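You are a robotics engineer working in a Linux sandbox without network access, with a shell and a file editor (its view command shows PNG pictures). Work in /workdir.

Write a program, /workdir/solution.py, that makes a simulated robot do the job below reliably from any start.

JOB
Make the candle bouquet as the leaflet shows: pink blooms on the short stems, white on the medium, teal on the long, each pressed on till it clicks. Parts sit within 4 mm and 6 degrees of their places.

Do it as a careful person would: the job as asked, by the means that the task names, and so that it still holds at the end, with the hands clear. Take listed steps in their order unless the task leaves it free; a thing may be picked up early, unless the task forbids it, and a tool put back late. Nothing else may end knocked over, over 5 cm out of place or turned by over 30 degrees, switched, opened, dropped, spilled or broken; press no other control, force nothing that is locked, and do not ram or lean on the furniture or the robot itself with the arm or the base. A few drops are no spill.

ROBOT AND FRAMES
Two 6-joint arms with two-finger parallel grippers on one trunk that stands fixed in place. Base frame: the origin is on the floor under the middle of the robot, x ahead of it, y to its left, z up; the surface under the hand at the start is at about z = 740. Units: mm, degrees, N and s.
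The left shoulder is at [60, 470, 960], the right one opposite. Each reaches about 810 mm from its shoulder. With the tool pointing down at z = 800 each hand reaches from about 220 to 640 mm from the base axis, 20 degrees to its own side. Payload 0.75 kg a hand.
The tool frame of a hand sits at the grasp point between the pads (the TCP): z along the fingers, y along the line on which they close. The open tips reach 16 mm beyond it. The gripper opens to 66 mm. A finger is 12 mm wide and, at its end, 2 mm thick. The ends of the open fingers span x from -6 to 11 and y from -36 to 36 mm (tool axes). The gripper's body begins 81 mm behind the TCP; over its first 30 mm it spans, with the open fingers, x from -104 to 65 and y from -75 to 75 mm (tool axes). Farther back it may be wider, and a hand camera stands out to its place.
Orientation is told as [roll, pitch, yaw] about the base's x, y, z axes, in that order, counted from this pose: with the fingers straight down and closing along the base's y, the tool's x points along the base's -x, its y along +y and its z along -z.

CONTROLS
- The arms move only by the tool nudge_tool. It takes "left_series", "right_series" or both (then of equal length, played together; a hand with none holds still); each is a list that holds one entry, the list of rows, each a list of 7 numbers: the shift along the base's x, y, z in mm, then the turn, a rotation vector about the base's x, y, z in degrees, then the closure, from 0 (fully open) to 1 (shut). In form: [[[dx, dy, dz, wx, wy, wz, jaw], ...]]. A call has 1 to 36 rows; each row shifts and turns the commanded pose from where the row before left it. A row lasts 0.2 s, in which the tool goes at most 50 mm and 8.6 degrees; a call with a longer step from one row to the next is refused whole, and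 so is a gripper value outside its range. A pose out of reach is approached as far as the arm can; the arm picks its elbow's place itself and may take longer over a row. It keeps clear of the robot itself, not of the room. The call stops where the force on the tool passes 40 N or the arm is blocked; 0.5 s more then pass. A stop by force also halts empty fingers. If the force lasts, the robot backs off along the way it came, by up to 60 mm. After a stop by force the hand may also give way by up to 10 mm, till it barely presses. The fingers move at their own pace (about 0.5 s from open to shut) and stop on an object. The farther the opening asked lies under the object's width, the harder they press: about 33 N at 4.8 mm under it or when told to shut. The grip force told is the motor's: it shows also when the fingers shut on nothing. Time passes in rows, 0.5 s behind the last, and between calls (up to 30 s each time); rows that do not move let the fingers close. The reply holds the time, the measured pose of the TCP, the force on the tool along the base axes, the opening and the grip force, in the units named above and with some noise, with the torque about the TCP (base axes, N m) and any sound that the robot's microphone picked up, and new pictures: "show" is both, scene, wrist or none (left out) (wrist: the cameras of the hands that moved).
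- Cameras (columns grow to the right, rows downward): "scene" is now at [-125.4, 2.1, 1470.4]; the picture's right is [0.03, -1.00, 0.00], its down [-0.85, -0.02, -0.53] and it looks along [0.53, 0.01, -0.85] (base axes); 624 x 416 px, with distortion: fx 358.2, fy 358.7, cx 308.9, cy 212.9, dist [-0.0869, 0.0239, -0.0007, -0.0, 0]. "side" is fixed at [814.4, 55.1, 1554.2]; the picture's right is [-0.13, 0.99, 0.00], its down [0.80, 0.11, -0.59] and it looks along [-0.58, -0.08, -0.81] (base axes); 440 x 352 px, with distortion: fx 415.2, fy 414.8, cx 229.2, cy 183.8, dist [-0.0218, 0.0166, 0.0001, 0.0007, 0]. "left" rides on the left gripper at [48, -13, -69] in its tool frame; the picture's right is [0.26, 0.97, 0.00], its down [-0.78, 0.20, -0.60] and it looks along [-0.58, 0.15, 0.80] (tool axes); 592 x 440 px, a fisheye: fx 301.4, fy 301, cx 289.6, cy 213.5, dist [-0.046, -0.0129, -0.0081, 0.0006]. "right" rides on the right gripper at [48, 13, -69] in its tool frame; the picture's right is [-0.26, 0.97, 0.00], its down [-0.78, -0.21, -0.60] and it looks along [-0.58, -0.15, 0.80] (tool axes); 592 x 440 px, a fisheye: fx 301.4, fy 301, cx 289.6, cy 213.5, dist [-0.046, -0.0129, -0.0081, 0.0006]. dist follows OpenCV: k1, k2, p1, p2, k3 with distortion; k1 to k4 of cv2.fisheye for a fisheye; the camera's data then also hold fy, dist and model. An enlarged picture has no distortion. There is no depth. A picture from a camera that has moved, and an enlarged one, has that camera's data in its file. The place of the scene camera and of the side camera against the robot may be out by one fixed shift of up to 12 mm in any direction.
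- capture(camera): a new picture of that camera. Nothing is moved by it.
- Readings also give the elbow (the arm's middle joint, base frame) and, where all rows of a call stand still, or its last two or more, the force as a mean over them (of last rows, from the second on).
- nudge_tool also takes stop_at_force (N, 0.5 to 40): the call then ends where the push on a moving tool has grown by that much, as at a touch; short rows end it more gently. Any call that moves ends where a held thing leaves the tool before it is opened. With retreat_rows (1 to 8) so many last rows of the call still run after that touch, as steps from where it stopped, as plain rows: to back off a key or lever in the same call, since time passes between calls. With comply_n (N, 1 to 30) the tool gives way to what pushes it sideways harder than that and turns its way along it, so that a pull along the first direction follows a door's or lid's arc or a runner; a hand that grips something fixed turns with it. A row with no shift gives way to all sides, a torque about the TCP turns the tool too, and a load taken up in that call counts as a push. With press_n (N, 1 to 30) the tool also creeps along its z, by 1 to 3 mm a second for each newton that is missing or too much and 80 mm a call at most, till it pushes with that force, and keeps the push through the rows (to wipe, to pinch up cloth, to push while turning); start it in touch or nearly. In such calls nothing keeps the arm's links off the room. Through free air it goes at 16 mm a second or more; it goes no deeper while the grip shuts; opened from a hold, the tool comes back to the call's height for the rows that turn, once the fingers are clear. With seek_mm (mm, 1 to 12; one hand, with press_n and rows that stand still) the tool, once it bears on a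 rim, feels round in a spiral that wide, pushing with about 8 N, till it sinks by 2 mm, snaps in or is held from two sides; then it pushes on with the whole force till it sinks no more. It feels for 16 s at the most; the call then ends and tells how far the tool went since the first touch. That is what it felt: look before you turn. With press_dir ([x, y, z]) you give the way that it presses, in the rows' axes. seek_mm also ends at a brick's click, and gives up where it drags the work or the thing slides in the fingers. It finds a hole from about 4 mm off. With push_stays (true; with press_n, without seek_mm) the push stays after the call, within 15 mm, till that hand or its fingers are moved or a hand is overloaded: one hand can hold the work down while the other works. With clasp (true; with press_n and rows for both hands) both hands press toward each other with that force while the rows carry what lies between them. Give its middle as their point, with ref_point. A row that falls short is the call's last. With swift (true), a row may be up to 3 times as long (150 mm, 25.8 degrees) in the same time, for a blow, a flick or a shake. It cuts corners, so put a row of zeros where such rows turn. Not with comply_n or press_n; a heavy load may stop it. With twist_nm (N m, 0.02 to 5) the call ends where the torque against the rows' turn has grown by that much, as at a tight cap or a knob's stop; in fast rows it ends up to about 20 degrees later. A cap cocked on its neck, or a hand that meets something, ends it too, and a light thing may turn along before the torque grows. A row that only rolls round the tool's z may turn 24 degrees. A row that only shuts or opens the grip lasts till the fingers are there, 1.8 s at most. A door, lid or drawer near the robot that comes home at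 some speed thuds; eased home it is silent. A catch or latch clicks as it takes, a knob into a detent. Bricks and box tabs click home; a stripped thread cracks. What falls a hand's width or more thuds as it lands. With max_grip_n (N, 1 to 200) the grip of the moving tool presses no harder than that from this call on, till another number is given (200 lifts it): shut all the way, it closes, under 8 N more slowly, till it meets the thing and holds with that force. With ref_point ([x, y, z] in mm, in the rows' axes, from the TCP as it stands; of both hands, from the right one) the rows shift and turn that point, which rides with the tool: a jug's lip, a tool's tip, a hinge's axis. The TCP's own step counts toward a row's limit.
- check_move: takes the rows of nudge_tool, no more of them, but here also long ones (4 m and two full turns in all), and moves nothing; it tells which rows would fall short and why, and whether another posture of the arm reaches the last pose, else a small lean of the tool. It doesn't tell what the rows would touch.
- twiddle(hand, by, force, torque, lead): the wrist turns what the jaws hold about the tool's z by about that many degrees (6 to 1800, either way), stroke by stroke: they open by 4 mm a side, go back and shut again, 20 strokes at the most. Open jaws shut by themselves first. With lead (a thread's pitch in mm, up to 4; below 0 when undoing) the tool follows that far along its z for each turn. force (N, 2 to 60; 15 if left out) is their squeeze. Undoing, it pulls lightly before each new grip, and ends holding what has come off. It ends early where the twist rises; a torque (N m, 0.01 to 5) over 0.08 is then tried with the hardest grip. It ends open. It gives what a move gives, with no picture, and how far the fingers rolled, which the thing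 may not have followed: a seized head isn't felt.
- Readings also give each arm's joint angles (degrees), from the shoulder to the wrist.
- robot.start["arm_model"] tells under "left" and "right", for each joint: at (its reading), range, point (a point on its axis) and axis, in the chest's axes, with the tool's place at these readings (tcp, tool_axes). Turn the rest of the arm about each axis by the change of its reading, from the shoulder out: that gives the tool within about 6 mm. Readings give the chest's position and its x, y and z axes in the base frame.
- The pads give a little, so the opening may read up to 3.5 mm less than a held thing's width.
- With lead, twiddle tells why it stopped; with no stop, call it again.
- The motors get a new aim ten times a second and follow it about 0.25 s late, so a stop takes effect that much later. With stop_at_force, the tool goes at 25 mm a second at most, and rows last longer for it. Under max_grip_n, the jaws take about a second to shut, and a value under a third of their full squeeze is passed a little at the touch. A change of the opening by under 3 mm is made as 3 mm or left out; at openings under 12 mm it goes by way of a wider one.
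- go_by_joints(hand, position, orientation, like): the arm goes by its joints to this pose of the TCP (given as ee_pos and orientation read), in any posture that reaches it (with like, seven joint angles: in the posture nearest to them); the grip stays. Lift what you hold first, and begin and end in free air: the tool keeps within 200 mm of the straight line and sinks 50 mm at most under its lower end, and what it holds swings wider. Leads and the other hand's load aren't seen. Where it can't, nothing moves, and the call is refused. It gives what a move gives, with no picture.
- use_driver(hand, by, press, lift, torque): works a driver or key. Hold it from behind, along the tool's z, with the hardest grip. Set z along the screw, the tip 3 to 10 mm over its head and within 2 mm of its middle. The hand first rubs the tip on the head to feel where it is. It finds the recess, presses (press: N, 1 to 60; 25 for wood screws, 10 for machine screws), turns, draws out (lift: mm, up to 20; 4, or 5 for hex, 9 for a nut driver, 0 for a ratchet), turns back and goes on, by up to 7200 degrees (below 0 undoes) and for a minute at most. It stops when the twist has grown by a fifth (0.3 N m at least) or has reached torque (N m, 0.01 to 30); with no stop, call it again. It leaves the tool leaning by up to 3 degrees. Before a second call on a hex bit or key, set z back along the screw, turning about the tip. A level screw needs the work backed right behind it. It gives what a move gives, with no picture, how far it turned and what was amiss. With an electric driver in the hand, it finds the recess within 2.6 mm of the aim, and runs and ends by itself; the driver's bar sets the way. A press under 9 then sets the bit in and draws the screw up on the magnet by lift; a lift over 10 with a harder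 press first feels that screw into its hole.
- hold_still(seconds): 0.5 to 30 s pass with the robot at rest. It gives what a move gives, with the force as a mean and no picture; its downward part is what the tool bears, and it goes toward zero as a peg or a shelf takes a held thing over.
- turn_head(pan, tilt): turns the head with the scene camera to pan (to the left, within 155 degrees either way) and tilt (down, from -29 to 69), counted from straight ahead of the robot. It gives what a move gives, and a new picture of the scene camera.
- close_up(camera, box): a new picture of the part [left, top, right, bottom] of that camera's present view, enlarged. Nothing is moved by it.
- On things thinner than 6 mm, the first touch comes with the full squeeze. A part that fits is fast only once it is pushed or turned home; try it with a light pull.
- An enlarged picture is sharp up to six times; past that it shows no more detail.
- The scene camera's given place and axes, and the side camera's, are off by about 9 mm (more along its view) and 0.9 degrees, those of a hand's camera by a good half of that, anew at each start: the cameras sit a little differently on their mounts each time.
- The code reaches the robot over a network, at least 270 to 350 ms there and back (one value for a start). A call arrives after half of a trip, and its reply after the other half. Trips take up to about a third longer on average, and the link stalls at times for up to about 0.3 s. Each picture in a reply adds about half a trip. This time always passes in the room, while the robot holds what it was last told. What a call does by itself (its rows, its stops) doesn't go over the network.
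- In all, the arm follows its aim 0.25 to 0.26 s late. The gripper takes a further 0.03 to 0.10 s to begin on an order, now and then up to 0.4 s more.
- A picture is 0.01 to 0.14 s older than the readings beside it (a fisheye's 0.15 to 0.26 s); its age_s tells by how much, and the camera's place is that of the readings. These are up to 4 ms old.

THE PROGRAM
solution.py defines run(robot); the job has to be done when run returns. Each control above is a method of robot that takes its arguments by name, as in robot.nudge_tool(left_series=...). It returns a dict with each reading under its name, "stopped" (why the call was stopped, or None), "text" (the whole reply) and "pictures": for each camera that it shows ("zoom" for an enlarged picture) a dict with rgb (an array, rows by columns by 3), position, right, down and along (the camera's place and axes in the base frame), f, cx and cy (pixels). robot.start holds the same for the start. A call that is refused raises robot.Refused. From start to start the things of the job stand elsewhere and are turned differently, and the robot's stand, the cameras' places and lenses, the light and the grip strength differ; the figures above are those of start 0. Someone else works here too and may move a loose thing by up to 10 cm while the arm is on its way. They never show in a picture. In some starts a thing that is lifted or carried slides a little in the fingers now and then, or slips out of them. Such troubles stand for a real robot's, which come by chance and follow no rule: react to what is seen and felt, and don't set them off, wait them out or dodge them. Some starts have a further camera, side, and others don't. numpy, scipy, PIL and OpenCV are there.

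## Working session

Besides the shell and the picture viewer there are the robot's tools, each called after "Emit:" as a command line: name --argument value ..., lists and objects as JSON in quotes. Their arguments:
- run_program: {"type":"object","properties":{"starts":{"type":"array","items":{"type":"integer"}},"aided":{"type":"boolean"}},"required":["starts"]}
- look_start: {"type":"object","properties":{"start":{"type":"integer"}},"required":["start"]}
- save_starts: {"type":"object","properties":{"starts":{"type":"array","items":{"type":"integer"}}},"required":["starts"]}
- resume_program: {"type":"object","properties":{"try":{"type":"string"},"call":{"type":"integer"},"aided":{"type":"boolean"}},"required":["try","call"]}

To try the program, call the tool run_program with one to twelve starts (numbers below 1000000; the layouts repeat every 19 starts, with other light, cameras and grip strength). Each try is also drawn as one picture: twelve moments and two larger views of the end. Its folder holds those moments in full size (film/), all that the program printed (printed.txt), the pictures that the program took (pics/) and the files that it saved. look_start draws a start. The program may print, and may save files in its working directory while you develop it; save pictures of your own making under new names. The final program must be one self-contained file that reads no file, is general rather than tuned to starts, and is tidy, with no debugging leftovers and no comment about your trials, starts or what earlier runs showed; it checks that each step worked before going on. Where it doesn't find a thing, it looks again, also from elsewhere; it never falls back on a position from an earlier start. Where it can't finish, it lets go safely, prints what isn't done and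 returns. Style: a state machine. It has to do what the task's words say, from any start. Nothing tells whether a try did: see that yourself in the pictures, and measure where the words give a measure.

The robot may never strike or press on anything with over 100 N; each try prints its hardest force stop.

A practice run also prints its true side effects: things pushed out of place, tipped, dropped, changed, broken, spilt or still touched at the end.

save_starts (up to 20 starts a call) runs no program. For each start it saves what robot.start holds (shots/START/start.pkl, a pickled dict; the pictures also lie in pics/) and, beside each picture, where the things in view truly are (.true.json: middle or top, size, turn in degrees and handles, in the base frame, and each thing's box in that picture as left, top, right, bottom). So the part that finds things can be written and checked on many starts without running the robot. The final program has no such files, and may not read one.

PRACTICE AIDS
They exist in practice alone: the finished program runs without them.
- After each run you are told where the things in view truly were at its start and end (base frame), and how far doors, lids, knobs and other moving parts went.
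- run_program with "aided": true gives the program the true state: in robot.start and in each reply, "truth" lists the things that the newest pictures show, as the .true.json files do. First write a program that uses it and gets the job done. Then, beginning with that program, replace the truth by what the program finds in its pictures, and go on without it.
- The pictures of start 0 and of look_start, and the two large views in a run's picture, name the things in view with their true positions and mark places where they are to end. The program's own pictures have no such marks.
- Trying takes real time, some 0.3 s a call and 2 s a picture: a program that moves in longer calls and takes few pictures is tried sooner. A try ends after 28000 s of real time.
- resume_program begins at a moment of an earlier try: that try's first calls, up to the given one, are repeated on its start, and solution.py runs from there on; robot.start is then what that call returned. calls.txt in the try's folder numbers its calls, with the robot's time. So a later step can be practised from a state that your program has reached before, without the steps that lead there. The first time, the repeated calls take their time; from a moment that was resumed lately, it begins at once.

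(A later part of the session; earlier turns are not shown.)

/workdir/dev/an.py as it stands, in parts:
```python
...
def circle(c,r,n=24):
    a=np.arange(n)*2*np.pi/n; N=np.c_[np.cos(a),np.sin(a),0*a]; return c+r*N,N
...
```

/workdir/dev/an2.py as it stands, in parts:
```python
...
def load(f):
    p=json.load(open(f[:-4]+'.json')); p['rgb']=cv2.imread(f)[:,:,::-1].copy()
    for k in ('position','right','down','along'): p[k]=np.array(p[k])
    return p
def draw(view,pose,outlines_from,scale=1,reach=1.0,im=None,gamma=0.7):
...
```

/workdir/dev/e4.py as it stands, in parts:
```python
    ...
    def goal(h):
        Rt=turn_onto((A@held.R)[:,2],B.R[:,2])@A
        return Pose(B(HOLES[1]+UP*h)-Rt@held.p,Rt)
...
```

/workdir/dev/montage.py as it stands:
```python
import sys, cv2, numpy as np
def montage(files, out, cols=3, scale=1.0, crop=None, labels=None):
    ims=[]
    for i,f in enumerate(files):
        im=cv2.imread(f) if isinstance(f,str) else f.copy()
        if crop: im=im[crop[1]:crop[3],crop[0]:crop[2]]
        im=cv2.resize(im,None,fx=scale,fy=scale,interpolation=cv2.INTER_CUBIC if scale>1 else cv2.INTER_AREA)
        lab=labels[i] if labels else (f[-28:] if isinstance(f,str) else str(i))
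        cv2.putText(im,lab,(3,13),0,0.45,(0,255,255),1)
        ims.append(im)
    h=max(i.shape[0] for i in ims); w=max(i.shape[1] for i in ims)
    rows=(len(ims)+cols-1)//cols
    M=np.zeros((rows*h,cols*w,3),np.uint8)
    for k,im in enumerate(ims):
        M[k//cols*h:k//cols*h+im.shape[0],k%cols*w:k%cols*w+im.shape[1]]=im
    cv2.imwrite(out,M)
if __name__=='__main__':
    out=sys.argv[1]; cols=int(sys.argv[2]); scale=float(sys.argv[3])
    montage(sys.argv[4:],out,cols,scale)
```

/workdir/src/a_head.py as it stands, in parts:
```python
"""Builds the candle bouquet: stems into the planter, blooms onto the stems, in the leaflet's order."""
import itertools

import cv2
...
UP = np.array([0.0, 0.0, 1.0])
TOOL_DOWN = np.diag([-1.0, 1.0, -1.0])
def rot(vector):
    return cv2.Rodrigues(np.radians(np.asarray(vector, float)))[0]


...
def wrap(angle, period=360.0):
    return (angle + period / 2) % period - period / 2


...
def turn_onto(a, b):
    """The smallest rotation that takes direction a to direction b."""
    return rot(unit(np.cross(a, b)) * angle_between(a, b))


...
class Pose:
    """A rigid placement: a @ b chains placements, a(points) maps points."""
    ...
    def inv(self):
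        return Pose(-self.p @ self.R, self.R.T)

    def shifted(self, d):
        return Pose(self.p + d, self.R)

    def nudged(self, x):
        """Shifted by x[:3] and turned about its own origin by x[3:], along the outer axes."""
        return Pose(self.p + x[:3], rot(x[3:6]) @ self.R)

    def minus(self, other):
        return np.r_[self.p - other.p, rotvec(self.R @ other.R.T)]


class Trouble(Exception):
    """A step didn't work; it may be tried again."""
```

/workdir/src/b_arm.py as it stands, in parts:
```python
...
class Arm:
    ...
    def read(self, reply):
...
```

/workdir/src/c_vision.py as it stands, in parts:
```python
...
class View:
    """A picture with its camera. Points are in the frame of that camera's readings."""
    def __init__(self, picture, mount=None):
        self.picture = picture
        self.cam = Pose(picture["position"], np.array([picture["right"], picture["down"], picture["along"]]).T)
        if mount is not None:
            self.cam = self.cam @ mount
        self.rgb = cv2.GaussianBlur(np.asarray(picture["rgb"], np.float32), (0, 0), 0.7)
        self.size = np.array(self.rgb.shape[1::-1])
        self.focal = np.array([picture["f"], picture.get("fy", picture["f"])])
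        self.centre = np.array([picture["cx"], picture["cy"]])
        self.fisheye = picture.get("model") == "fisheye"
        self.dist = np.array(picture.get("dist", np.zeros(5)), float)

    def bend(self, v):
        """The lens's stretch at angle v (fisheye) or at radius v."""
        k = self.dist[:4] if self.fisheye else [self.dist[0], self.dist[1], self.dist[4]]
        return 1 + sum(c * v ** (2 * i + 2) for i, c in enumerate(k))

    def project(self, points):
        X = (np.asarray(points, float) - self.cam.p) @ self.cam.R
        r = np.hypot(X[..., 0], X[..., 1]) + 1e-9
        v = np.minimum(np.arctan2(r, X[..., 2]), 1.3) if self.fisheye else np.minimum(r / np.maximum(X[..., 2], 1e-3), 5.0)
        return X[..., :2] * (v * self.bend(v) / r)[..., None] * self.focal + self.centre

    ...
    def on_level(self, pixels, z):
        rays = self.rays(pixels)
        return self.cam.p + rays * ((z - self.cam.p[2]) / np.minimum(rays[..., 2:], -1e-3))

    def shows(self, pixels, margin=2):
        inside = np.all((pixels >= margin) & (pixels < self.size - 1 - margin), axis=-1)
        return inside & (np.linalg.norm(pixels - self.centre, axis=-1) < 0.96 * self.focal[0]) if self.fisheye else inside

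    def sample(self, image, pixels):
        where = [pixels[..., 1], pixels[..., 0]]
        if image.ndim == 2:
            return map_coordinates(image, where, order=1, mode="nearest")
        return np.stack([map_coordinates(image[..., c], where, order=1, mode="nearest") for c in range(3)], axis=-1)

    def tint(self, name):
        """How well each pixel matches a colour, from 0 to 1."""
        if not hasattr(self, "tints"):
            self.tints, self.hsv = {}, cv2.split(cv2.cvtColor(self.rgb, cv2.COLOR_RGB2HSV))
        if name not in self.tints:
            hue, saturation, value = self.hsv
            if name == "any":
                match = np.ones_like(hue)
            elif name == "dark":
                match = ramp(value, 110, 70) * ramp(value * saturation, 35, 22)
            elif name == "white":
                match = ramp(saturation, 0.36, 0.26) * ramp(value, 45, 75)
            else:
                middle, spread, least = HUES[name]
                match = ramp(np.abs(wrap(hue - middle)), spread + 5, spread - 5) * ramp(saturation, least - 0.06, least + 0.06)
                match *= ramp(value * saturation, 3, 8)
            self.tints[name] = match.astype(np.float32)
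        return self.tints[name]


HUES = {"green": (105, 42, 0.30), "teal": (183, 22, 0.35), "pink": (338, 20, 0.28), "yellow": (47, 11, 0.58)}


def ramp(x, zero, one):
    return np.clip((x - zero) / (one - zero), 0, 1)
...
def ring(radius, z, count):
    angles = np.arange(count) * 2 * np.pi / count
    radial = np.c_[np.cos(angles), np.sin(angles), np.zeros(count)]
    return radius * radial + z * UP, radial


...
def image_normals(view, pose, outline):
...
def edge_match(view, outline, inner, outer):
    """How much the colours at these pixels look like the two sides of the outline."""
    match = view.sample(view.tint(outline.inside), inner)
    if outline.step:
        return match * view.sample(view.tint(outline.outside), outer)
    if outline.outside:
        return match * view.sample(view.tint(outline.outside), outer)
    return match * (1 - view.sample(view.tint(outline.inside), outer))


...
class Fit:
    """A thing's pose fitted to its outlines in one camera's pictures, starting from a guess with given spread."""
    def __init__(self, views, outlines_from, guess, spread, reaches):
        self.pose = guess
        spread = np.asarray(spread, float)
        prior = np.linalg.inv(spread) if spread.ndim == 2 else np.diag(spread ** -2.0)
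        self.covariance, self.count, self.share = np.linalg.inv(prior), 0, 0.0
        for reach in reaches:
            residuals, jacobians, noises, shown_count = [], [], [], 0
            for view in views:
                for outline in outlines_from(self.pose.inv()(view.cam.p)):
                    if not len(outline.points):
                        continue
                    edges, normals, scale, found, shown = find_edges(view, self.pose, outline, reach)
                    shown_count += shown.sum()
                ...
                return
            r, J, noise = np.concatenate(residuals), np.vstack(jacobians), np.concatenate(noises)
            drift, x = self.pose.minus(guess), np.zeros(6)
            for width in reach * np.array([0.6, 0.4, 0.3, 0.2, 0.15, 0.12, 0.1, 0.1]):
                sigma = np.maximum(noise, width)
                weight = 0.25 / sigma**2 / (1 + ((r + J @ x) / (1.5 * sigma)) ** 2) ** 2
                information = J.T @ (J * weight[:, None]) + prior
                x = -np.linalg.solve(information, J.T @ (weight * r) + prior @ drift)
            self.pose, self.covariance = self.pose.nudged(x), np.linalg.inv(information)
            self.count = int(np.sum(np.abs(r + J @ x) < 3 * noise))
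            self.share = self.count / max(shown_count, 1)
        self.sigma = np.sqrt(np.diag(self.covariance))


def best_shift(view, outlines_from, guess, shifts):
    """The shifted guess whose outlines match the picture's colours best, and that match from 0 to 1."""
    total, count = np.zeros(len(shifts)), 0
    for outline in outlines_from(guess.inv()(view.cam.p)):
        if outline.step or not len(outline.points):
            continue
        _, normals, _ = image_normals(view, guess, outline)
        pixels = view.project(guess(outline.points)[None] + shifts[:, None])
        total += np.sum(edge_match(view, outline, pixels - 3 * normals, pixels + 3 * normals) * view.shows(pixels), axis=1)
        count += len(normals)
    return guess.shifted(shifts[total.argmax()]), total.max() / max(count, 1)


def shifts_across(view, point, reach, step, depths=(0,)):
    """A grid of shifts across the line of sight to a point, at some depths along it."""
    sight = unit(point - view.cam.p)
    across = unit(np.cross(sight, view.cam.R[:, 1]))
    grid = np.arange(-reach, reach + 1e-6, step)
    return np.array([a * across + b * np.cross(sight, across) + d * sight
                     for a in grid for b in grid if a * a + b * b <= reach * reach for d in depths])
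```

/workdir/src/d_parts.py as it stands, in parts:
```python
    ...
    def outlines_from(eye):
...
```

View /tmp/m.png

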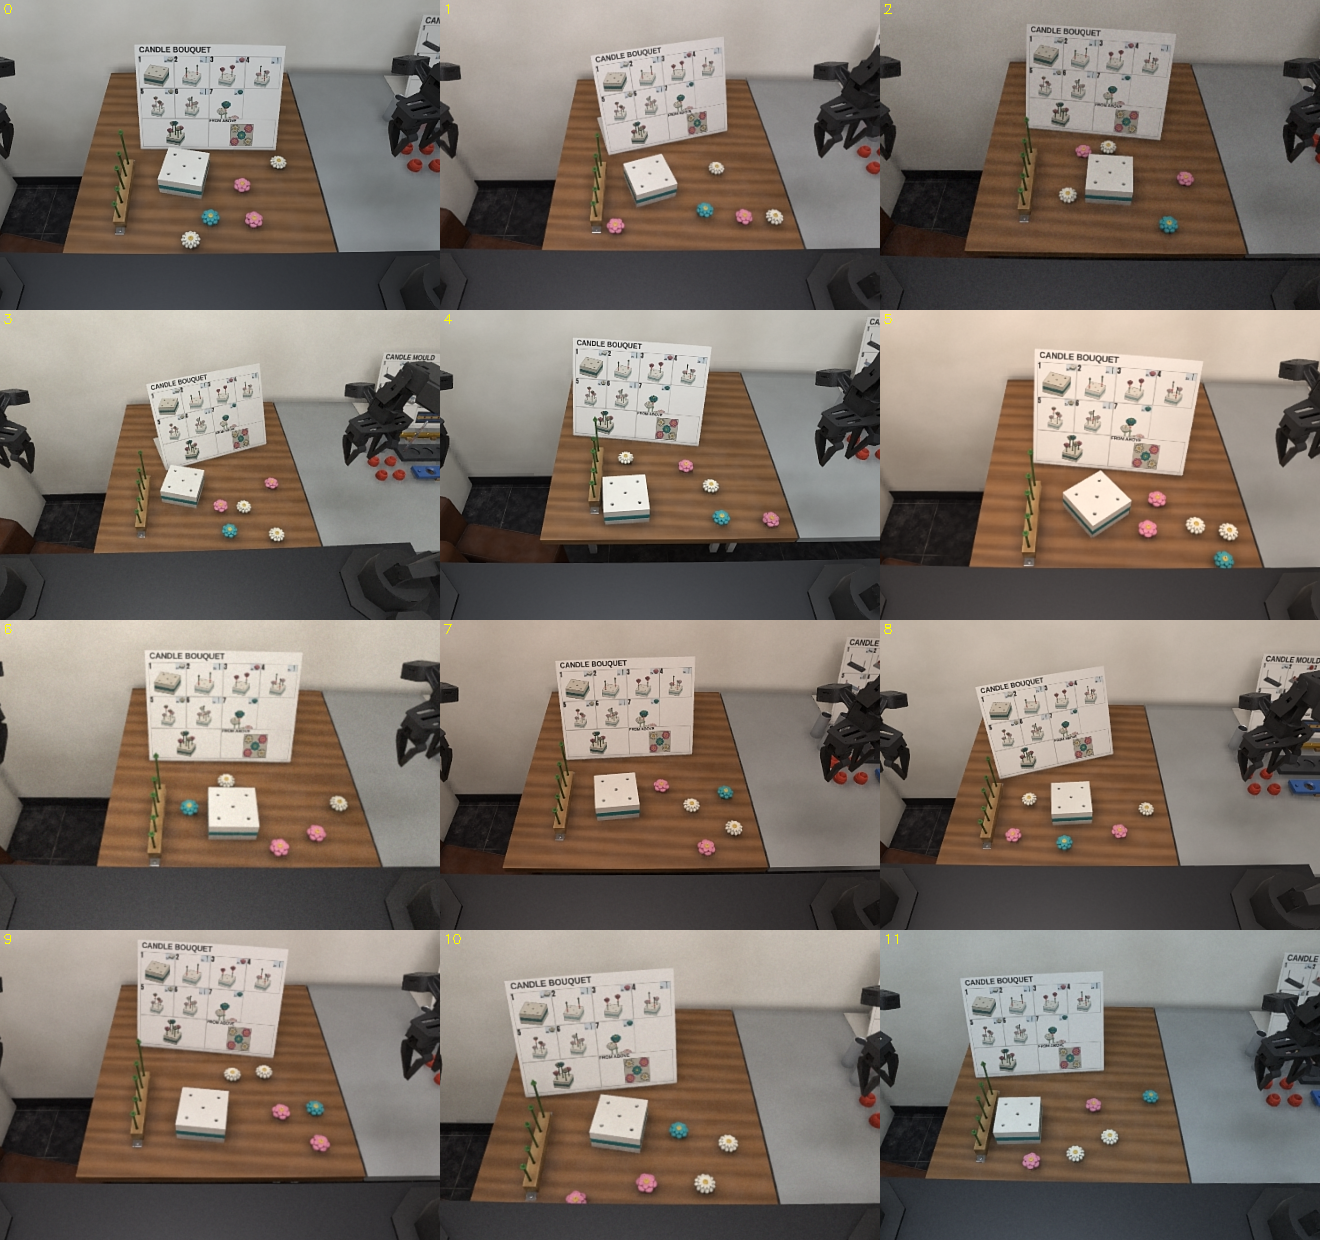

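View /tmp/n.png

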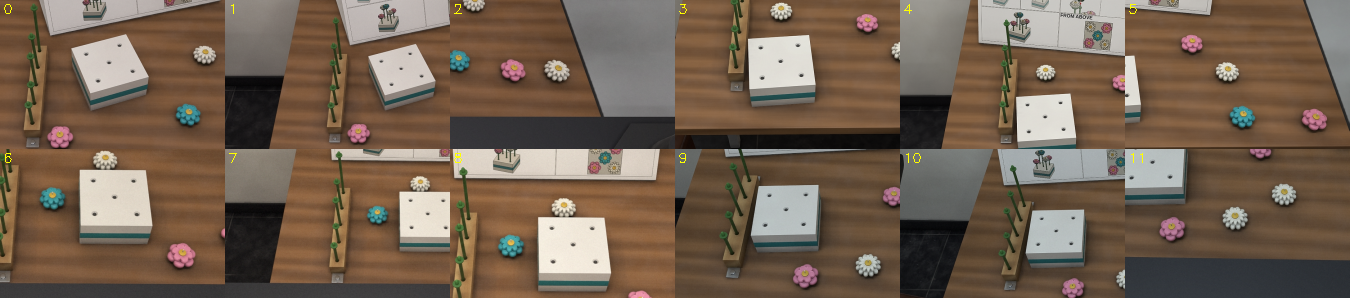

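```bash
cd /workdir
python3 - <<'E'
import pickle,numpy as np
lg=pickle.load(open('/workdir/runs/011_start19/log.pkl','rb'))
for p in (lg['scene'],lg['planter'],lg['rack'],lg['blooms'][0][2]): print({k:(v if k!='rgb' else v.shape) for k,v in p.items() if k in('rgb','f','cx','cy','age_s')})
lg=pickle.load(open('/workdir/runs/009_start5/log.pkl','rb'))
for p in lg['views'][0]['pics']: print({k:(v if k!='rgb' else v.shape) for k,v in p.items() if k in('rgb','f','cx','cy','age_s')})
E
cat > /tmp/a.py <<'E'
exec(open('/workdir/dev/an2.py').read())
rows=[]
for s in range(19,31):
    lg=pickle.load(open(f'/workdir/runs/011_start{s}/log.pkl','rb')); out=[s]
    for name,c,p in lg['blooms']:
        v=View(p); v.tint('any'); h,sa,va=v.hsv
        u=v.project(np.array(c)+12*UP); m=np.zeros(h.shape,np.uint8); cv2.circle(m,(int(u[0]),int(u[1])),60,1,-1)
        y=cv2.GaussianBlur(((v.rgb[...,0]+v.rgb[...,1])/2-v.rgb[...,2])*(np.abs(h-47)<18)*m,(0,0),3); cy,cx=np.unravel_index(y.argmax(),y.shape)
        P=v.on_level([cx,cy],765); r=v.project(P+ring(12,-1,12)[0]); hs=np.dstack(v.hsv)
        out+=[name[:2],hs[cy-3:cy+4,cx-3:cx+4].reshape(-1,3).mean(0).round(2),np.median(hs[r[:,1].astype(int),r[:,0].astype(int)],axis=0).round(2)]
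    v=View(lg['rack']); v.tint('any'); hs=np.dstack(v.hsv); g=(hs[...,0]>60)&(hs[...,0]<150)&(hs[...,1]>.3)
    print(*out,'stem',np.median(hs[g],axis=0),'table',np.median(hs[(hs[...,0]<45)&(hs[...,1]>.35)],axis=0))
E
python3 /tmp/a.py | sed 's/  */ /g'
```

```text
{'f': 316.3, 'cx': 308.9, 'cy': 212.9, 'age_s': 0.038, 'rgb': (416, 624, 3)}
{'f': 1251.6, 'cx': 375.4, 'cy': 270.2, 'age_s': 0.037, 'rgb': (414, 624, 3)}
{'f': 1079.9, 'cx': 580.8, 'cy': 253.5, 'age_s': 0.03, 'rgb': (414, 624, 3)}
{'f': 1242.1, 'cx': 104.1, 'cy': 86.5, 'age_s': 0.039, 'rgb': (414, 624, 3)}
{'f': 301.4, 'cx': 289.6, 'cy': 213.5, 'age_s': 0.247, 'rgb': (440, 592, 3)}
{'f': 1525.8, 'cx': 325.6, 'cy': 845.1, 'age_s': 0.26, 'rgb': (592, 592, 3)}
{'f': 974.3, 'cx': 331.8, 'cy': 757.2, 'age_s': 0.253, 'rgb': (592, 592, 3)}
19 pi [ 45.11 0.62 192.14] [336.16 0.36 207.01] wh [ 45.36 0.61 192.41] [ 66.05 0.04 212.9 ] te [ 45.54 0.61 197.14] [187.3 0.62 166.13] stem [88.62 0.51 54.9 ] table [ 27.54 0.46 106.73]
20 pi [ 41.82 0.63 196.06] [340.72 0.38 213.06] wh [ 42.19 0.64 185.77] [ 34. 0.1 207.75] te [ 42.49 0.64 194.36] [185.91 0.6 156.3 ] stem [84.67 0.51 55.89] table [ 25.36 0.5 111.71]
21 pi [ 42.61 0.66 160.32] [341.91 0.4 169.23] wh [ 42.91 0.65 161.5 ] [ 39.22 0.11 176.93] te [ 42.86 0.66 164.67] [185.4 0.61 129.31] stem [84.32 0.55 43.35] table [26.14 0.52 91.4 ]
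22 pi [ 43.24 0.65 187.56] [343.94 0.38 202.92] wh [ 44.11 0.64 197.77] [ 49.26 0.1 217.08] te [ 43.95 0.63 198.63] [183.68 0.59 158.07] stem [84.19 0.54 55.16] table [ 27.57 0.5 114.34]
23 pi [ 43.78 0.64 183.52] [340.14 0.38 195.58] wh [ 44.56 0.64 201.21] [ 49.79 0.08 222.86] te [ 44.69 0.63 202.58] [185.42 0.61 167.79] stem [91.23 0.51 60.78] table [ 27.48 0.49 116.91]
24 pi [ 39.99 0.67 215.03] [348.65 0.41 228.2 ] wh [ 40.24 0.69 208.21] [ 33.27 0.19 225.76] te [ 40.42 0.7 205.09] [180.49 0.56 141.16] stem [80.68 0.54 66.72] table [ 25.05 0.55 123.47]
25 pi [ 42.44 0.65 224.12] [345.44 0.37 239.13] wh [ 42.8 0.66 222.66] [ 41.72 0.13 240.53] te [ 43. 0.65 226.06] [181.9 0.57 171.96] stem [83.64 0.52 65.54] table [ 26.52 0.52 125.38]
26 pi [ 39.51 0.68 193.96] [348.18 0.42 211. ] wh [ 39.9 0.69 195.24] [ 31.69 0.19 212.61] te [ 40.23 0.69 189.15] [180.4 0.55 134.1 ] stem [79.21 0.57 50.19] table [ 24.97 0.56 109.96]
27 pi [ 40.7 0.65 204.06] [347.28 0.39 222.22] wh [ 41.13 0.66 206.15] [ 36.36 0.16 225.44] te [ 41.1 0.65 208.4 ] [181.73 0.54 155.18] stem [80.31 0.55 53.65] table [ 25.55 0.54 114.31]
28 pi [ 41.64 0.67 196.81] [343.47 0.4 205.46] wh [ 41.9 0.66 193.37] [ 34.16 0.14 210.97] te [ 41.8 0.67 189.9 ] [184. 0.59 143.84] stem [82.7 0.54 54.35] table [ 25.51 0.52 112.29]
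29 pi [ 42.51 0.69 186.45] [343.42 0.38 207.2 ] wh [ 42.41 0.68 204.8 ] [ 37.9 0.13 221.32] te [ 42.45 0.66 209.58] [183.98 0.58 156.38] stem [84.89 0.52 56.91] table [ 26.01 0.51 110.37]
30 pi [ 47.58 0.59 165. ] [331.02 0.33 183.93] wh [ 47.8 0.58 173.27] [134.92 0.04 198.71] te [ 48.02 0.61 162.56] [187.98 0.65 142.66] stem [97.25 0.47 54.18] table [29.15 0.44 93.14]
```

```bash
cd /workdir && cp -r src dev/src_v0 && cat > src/b_arm.py <<'E'
# ---------------------------------------------------------------- arms

HANDS = ("left", "right")
SIDE = {"left": 1.0, "right": -1.0}
OTHER = {"left": "right", "right": "left"}
SHOULDER = {"left": np.array([60.0, 470.0, 960.0]), "right": np.array([60.0, -470.0, 960.0])}
UPPER_ARM, FOREARM, HAND_LENGTH, ELBOW_OFFSET = 305.85, 300.0, 199.7, 11.23
LONGEST_REACH = 589.0
FLANGE = np.array([[0.0, 0.0, 1.0], [0.0, 1.0, 0.0], [-1.0, 0.0, 0.0]])
JOINT_LOW = np.array([-170.0, -100.0, 15.0, -170.0, -100.0, -170.0])
JOINT_HIGH = np.array([170.0, 67.0, 170.0, 170.0, 121.0, 170.0])
FRICTION_BAND = np.array([0.16, 0.68, 0.43, 0.15, 0.2, 0.18])
STIFFNESS = np.array([1.15, 4.2, 6.4, 0.6, 1.8, 0.6])  # N m per degree
FULL_OPENING = 66.0


def forward(hand, q):
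    """The tool's pose at joint angles q."""
    s = SIDE[hand]
    waist = rot([0, 0, -s * q[0]])
    elbow = SHOULDER[hand] + UPPER_ARM * (waist @ rot([0, q[1] + ELBOW_OFFSET, 0]))[:, 2]
    forearm = waist @ rot([0, q[1] + q[2] - 90, 0])
    R = forearm @ rot([-s * q[3], 0, 0]) @ rot([0, q[4], 0]) @ rot([-s * q[5], 0, 0]) @ FLANGE
    return Pose(elbow + FOREARM * forearm[:, 0] + HAND_LENGTH * R[:, 2], R)


def wrist_of(hand, pose):
    """The wrist's place, counted from the shoulder."""
    return pose.p - HAND_LENGTH * pose.R[..., 2] - SHOULDER[hand]


def inverse(hand, pose, like=None):
    """Elbow-up joint angles for one pose or many, with the wrist nearest to like; NaN beyond the arm's length."""
    s, w = SIDE[hand], wrist_of(hand, pose)
    d = np.linalg.norm(w, axis=-1)
    d = np.where((d > 30) & (d < UPPER_ARM + FOREARM), d, np.nan)
    waist = np.arctan2(w[..., 1], w[..., 0])
    lean = np.arctan2(np.hypot(w[..., 0], w[..., 1]), w[..., 2]) - np.arccos((UPPER_ARM**2 + d * d - FOREARM**2) / (2 * UPPER_ARM * d))
    bend = np.arccos((d * d - UPPER_ARM**2 - FOREARM**2) / (2 * UPPER_ARM * FOREARM))
    across = np.stack([-np.sin(waist), np.cos(waist), 0 * waist], axis=-1)
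    along = np.stack([np.cos(waist) * np.sin(lean + bend), np.sin(waist) * np.sin(lean + bend), np.cos(lean + bend)], axis=-1)
    M = np.stack([along, across, np.cross(along, across)], axis=-2) @ pose.R @ FLANGE.T
    q = np.degrees(np.stack([-s * waist, lean, bend, -s * np.arctan2(M[..., 1, 0], -M[..., 2, 0]),
                             np.arccos(np.clip(M[..., 0, 0], -1, 1)), -s * np.arctan2(M[..., 0, 1], M[..., 0, 2])], axis=-1))
    q += [0, -ELBOW_OFFSET, ELBOW_OFFSET, 0, 0, 0]
    flipped = wrap(q * [1, 1, 1, 1, -1, 1] + [0, 0, 0, 180, 0, 180])
    if like is None:
        flip = np.abs(q[..., 3]) > 90
    else:
        flip = np.abs(flipped - like).sum(axis=-1) < np.abs(q - like).sum(axis=-1)
    return np.where(flip[..., None], flipped, q)


def reaches(hand, pose, like=None):
    q = inverse(hand, pose, like)
    return np.all((q > JOINT_LOW) & (q < JOINT_HIGH), axis=-1) & (np.linalg.norm(wrist_of(hand, pose), axis=-1) < LONGEST_REACH)


class Arm:
    """One arm. Its joints are springs that stick, so commands lead them by a friction band and by the load."""

    def __init__(self, robot, hand):
        self.robot, self.hand = robot, hand
        self.band, self.slack = FRICTION_BAND.copy(), np.zeros(6)
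        self.jaw, self.sounds = 0.0, ""
        self.read(robot.start)

    def read(self, reply):
        name = self.hand + "_"
        turn = Rotation.from_euler("xyz", reply[name + "orientation"], degrees=True).as_matrix()
        self.pose = Pose(reply[name + "ee_pos"], turn @ TOOL_DOWN)
        told = np.array(reply[name + "joint angles"])[[0, 1, 3, 4, 5, 6]]
        exact = inverse(self.hand, self.pose, told)
        self.q = exact if np.abs(exact - told).max() < 1.0 else told
        self.width = reply[name + "grip_width"]
        self.force = np.array(reply.get(name + "mean force", reply[name + "force"]))
        self.sounds += str(reply.get("heard", ""))
        return reply

    def check(self, reply):
        """Takes in a move's reply. A move that was cut short leaves the command at the measured pose."""
        self.read(reply)
        if reply["stopped"] or any("out of reach" in key for key in reply):
            self.slack = np.zeros(6)
            raise Trouble(f"the {self.hand} arm's move ended early: {reply['stopped'] or 'out of reach'}")

    def play(self, rows):
        rows = [[float(v) for v in row] + [float(self.jaw)] for row in rows]
        self.check(self.robot.nudge_tool(**{self.hand + "_series": [rows]}))

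    def grip(self, opening):
        self.jaw = 1 - opening / FULL_OPENING
        self.play([np.zeros(6)] * 2)

    def swing(self, q):
        """Goes by the joints, which also gets past the wrist's straight position."""
        pose = forward(self.hand, q)
        angles = Rotation.from_matrix(pose.R @ TOOL_DOWN).as_euler("xyz", degrees=True)
        try:
            self.check(self.robot.go_by_joints(hand=self.hand, position=pose.p.tolist(), orientation=angles.tolist(),
                                               like=np.insert(q, 2, 0.0).tolist()))
        except self.robot.Refused as refusal:
            raise Trouble(f"the {self.hand} arm can't go there: {refusal}")
        self.slack = np.clip(q - self.q, -self.band, self.band)

    def line(self, goal, stride=16.0):
        """Goes straight to a pose, by stride mm a row."""
        start, q, slack = self.pose, self.q, self.slack
        way = goal.minus(start)
        count = int(np.clip(np.ceil(max(np.linalg.norm(way[:3]) / stride, np.linalg.norm(way[3:]) / 3.0)), 2, 35))
        command, previous, rows = forward(self.hand, q + slack), q, []
        for step in range(1, count + 1):
            waypoint = inverse(self.hand, start.nudged(way * step / count), previous)
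            if np.isnan(waypoint).any():
                raise Trouble(f"the {self.hand} arm doesn't reach")
            slack = np.where(np.abs(waypoint - previous) > 0.02 / count, self.band * np.sign(waypoint - previous), slack)
            following = forward(self.hand, waypoint + slack)
            rows.append(following.minus(command))
            command, previous = following, waypoint
        self.play(rows + [np.zeros(6)])
        lead = previous + slack - self.q
        moved = np.abs(self.q - q) > 0.12
        surprise = np.clip(lead - slack, -0.4, 0.4) * moved
        self.band = np.clip(self.band + 0.15 * surprise * np.sign(slack) * (slack * self.slack < -0.5 * self.band**2),
                            0.4 * FRICTION_BAND, 2.5 * FRICTION_BAND)
        self.slack = np.where(moved, slack + 0.4 * surprise, np.clip(lead, -1.3 * self.band, 1.3 * self.band))

    def settle(self, goal, within=0.7, tries=3, stride=16.0):
        for _ in range(tries):
            self.line(goal, stride)
            miss = goal.minus(self.pose)
            if np.linalg.norm(miss[:3] * [1, 1, 0.4]) < within and np.linalg.norm(miss[3:]) < 1.0:
                break

    def lean(self, command):
        """Moves the command from where it leads the joints now to these joint angles."""
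        q = self.q
        self.play([forward(self.hand, command).minus(forward(self.hand, q + self.slack)) / 3] * 3 + [np.zeros(6)] * 2)
        self.slack = command - self.q

    def push(self, aim, force):
        """Bears straight down with about this force, at the place and in the attitude of aim."""
        q = inverse(self.hand, Pose([*aim.p[:2], self.pose.p[2]], aim.R), self.q)
        pose = forward(self.hand, q)
        levers = np.array([forward(self.hand, q + 0.01 * e).p[2] - pose.p[2] for e in np.eye(6)]) * np.degrees(0.1)
        sinking = inverse(self.hand, pose.shifted(-2 * UP), q) - q
        self.lean(q - force * levers / STIFFNESS + self.band * np.clip(sinking / 0.05, -1, 1))

    def relax(self):
        self.lean(self.q)


E
python3 - <<'E'
import re
s=open('/workdir/src/c_vision.py').read()
s=s.replace('''    def bend(self, v):''','''    def within(self, pose):
        """The same picture, with points counted in the frame of that pose."""
        view = copy.copy(self)
        view.cam = pose.inv() @ self.cam
        return view

    def bend(self, v):''')
s=s.replace('''        self.dist = np.array(picture.get("dist", np.zeros(5)), float)
''','''        self.dist = np.array(picture.get("dist", np.zeros(5)), float)
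        self.hsv, self.tints = cv2.split(cv2.cvtColor(self.rgb, cv2.COLOR_RGB2HSV)), {}
''')
s=s.replace('''        if not hasattr(self, "tints"):
            self.tints, self.hsv = {}, cv2.split(cv2.cvtColor(self.rgb, cv2.COLOR_RGB2HSV))
''','')
s=s.replace('''        return self.tints[name]

''','''        return self.tints[name]

    def tint_at(self, name, points):
        pixels = self.project(points)
        return self.sample(self.tint(name), pixels) * self.shows(pixels, 0)

''',1)
s=s.replace('''HUES = {"green": (105, 42, 0.30), "teal": (183, 22, 0.35), "pink": (338, 20, 0.28), "yellow": (47, 11, 0.58)}''',
'''HUES = {"green": (100, 42, 0.28), "teal": (183, 22, 0.35), "pink": (340, 22, 0.25), "yellow": (47, 13, 0.50), "gold": (45, 25, 0.48)}''')
s=s.replace('''    if outline.step:
        return match * view.sample(view.tint(outline.outside), outer)
    if outline.outside:''','''    if outline.outside:''')
a=s.index('def best_shift'); b=s.index('def shifts_across')
s=s[:a]+'''def best_shift(views, outlines_from, guess, shifts, gap=3.0):
    """The shifted guess whose outlines match the pictures' colours best, and that match from 0 to 1."""
    total, count = np.zeros(len(shifts)), 0
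    for view in views:
        for outline in outlines_from(guess.inv()(view.cam.p)):
            if outline.step or not len(outline.points):
                continue
            pixels, normals, _ = image_normals(view, guess, outline)
            count += view.shows(pixels).sum()
            pixels = view.project(guess(outline.points)[None] + shifts[:, None])
            total += np.sum(edge_match(view, outline, pixels - gap * normals, pixels + gap * normals) * view.shows(pixels), axis=1)
    return guess.shifted(shifts[total.argmax()]), total.max() / max(count, 1)


def shift_grid(reach, step, heights=(0,)):
    """Level shifts within a circle, at some heights."""
    grid = np.arange(-(reach // step), reach // step + 1) * step
    shifts = np.stack(np.meshgrid(grid, grid, heights), axis=-1).reshape(-1, 3).astype(float)
    return shifts[np.hypot(shifts[:, 0], shifts[:, 1]) <= reach]


def shifts_across(view, point, reach, step, depths=(0,)):
    """A grid of shifts across the line of sight to a point, at some depths along it."""
    return shift_grid(reach, step, depths) @ turn_onto(view.cam.R[:, 2], point - view.cam.p).dot(view.cam.R).T


def enlarge(robot, camera, view, points, mount=None, margin=8.0):
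    """A close-up of the part of a camera's view that holds these points."""
    pixels = np.clip(view.project(points), 0, view.size - 1)
    shape = np.ones(2) if view.fisheye else view.size / view.size[0]
    half = shape * np.clip(np.max((np.ptp(pixels, axis=0) / 2 + margin) / shape), view.size[0] / 12, np.min(view.size / shape) / 2)
    middle = np.clip((pixels.min(axis=0) + pixels.max(axis=0)) / 2, half, view.size - half)
    box = np.round(np.r_[middle - half, middle + half]).astype(int)
    return View(robot.close_up(camera=camera, box=box.tolist())["pictures"]["zoom"], mount)


'''
s=s.replace('''self.covariance, self.count, self.share = np.linalg.inv(prior), 0, 0.0''','''self.sigma, self.count, self.share = spread, 0, 0.0''')
s=s.replace('''        prior = np.linalg.inv(spread) if spread.ndim == 2 else np.diag(spread ** -2.0)''','''        prior = np.diag(spread ** -2.0)''')
s=s.replace('''self.pose, self.covariance = self.pose.nudged(x), np.linalg.inv(information)''','''self.pose, self.sigma = self.pose.nudged(x), np.sqrt(np.diag(np.linalg.inv(information)))''')
s=s.replace('''        self.sigma = np.sqrt(np.diag(self.covariance))
''','')
open('/workdir/src/c_vision.py','w').write(s.lstrip('\n'))
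s=open('/workdir/src/a_head.py').read()
s=s.replace('import itertools\n','import copy\nimport itertools\n')
s=s.replace('''    def minus(self, other):''','''    def turned(self, R):
        return Pose(self.p, R @ self.R)

    def minus(self, other):''')
open('/workdir/src/a_head.py','w').write(s)
E
cat > src/e_hand.py <<'E'
E
cat > /tmp/a.py <<'E'
exec(open('/workdir/dev/an2.py').read())
q=np.array([55.6,37.5,80.4,-20.7,26.1,10.9])
for h in HANDS:
    print(inverse(h,forward(h,q)), inverse(h,forward(h,q*[1,1,1,1,-1,1])),inverse(h,Pose([900,0,0],TOOL_DOWN)),reaches(h,forward(h,q)))
# finger fits
ims=[]
for s in range(19,31):
    lg=pickle.load(open(f'/workdir/runs/011_start{s}/log.pkl','rb')); out=[s]
    for h,pic,p,R in lg['fingers']:
        v=View(pic).within(Pose(p,R))
        st,m=best_shift([v],finger_outlines,Pose(),shifts_across(v,np.zeros(3),12,1.5,(-15,-10,-5,0,5,10,15)))
        f=Fit([v],finger_outlines,st,[6,6,6,.6,.6,.6],[3,2,1.2,.8,.8]); out+=[h[0],f.pose.p.round(1),round(f.share,2)]
        if s in(19,22,26): ims.append(draw(v,f.pose,finger_outlines,reach=.8)[120:440,40:560])
    print(*out)
montage(ims[:8],'/tmp/m.png',4,.64)
E
python3 /tmp/a.py
```

```text
[ 55.6  37.5  80.4 -20.7  26.1  10.9] [ 55.6  37.5  80.4 -20.7 -26.1  10.9] [29.23   nan   nan   nan   nan   nan] True
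[ 55.6  37.5  80.4 -20.7  26.1  10.9] [ 55.6  37.5  80.4 -20.7 -26.1  10.9] [29.23   nan   nan   nan   nan   nan] True
19 l [ 3.8 -4.6 -7.3] 0.72 l [ 4.2 -4.5 -6.6] 0.78 r [ 4.4 -0.5  8. ] 0.86 r [ 4.6 -1.1  8.1] 0.86
20 l [ 2.   2.3 -2.3] 0.64 l [ 2.   2.5 -2. ] 0.69 r [-3.8 -3.4  8.1] 0.79 r [-4.3 -4.2  9.9] 0.82
21 l [4.1 0.7 7.7] 0.59 l [3.9 0.7 8.1] 0.65 r [ 9.4  1.3 -7. ] 0.88 r [ 9.8  1.4 -6.8] 0.88
22 l [ 3.6 -8.3 -3.7] 0.75 l [ 4.2 -7.6 -3.3] 0.78 r [ 1.2  4.2 -1.5] 0.84 r [ 1.4  4.  -1. ] 0.86
23 l [ 4.8 -4.8 -1.8] 0.6 l [ 4.7 -4.4 -0.7] 0.65 r [ 2.9 -2.2 -6.9] 0.82 r [ 3.  -2.1 -6.8] 0.82
24 l [-1.3 -1.2 -3.6] 0.78 l [-1.1 -1.  -3. ] 0.84 r [ 8.5  5.3 -1.8] 0.91 r [ 8.7  5.2 -1. ] 0.91
25 l [ 5.  -2.8 -0.9] 0.6 l [ 5.2 -2.5 -0.6] 0.65 r [ 3.5 -1.4 -6.4] 0.84 r [ 4.  -1.8 -6.5] 0.85
26 l [-3.5 -0.6  5.2] 0.71 l [-3.2 -0.1  5.9] 0.69 r [ 6.4 -1.7 -5.3] 0.75 r [ 6.9 -1.8 -4.9] 0.75
27 l [3.3 1.5 3.2] 0.6 l [3.3 1.9 3.4] 0.69 r [ 4.5 -2.3  4.1] 0.86 r [ 4.5 -2.5  4.5] 0.84
28 l [ 3.7 -1.4  3. ] 0.71 l [ 4.5 -0.7  3.9] 0.66 r [10.7 -0.8 -4. ] 0.85 r [11.3 -1.  -3.4] 0.79
29 l [ 1.  -1.5  2.8] 0.65 l [ 1.6 -1.7  2.7] 0.71 r [ 8.9  4.4 -2.3] 0.86 r [ 9.2  4.3 -2.1] 0.86
30 l [1.1 8.  7.8] 0.64 l [1.9 8.2 8.6] 0.7 r [0.4 1.  5.2] 0.85 r [0.8 0.7 5.6] 0.81
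```

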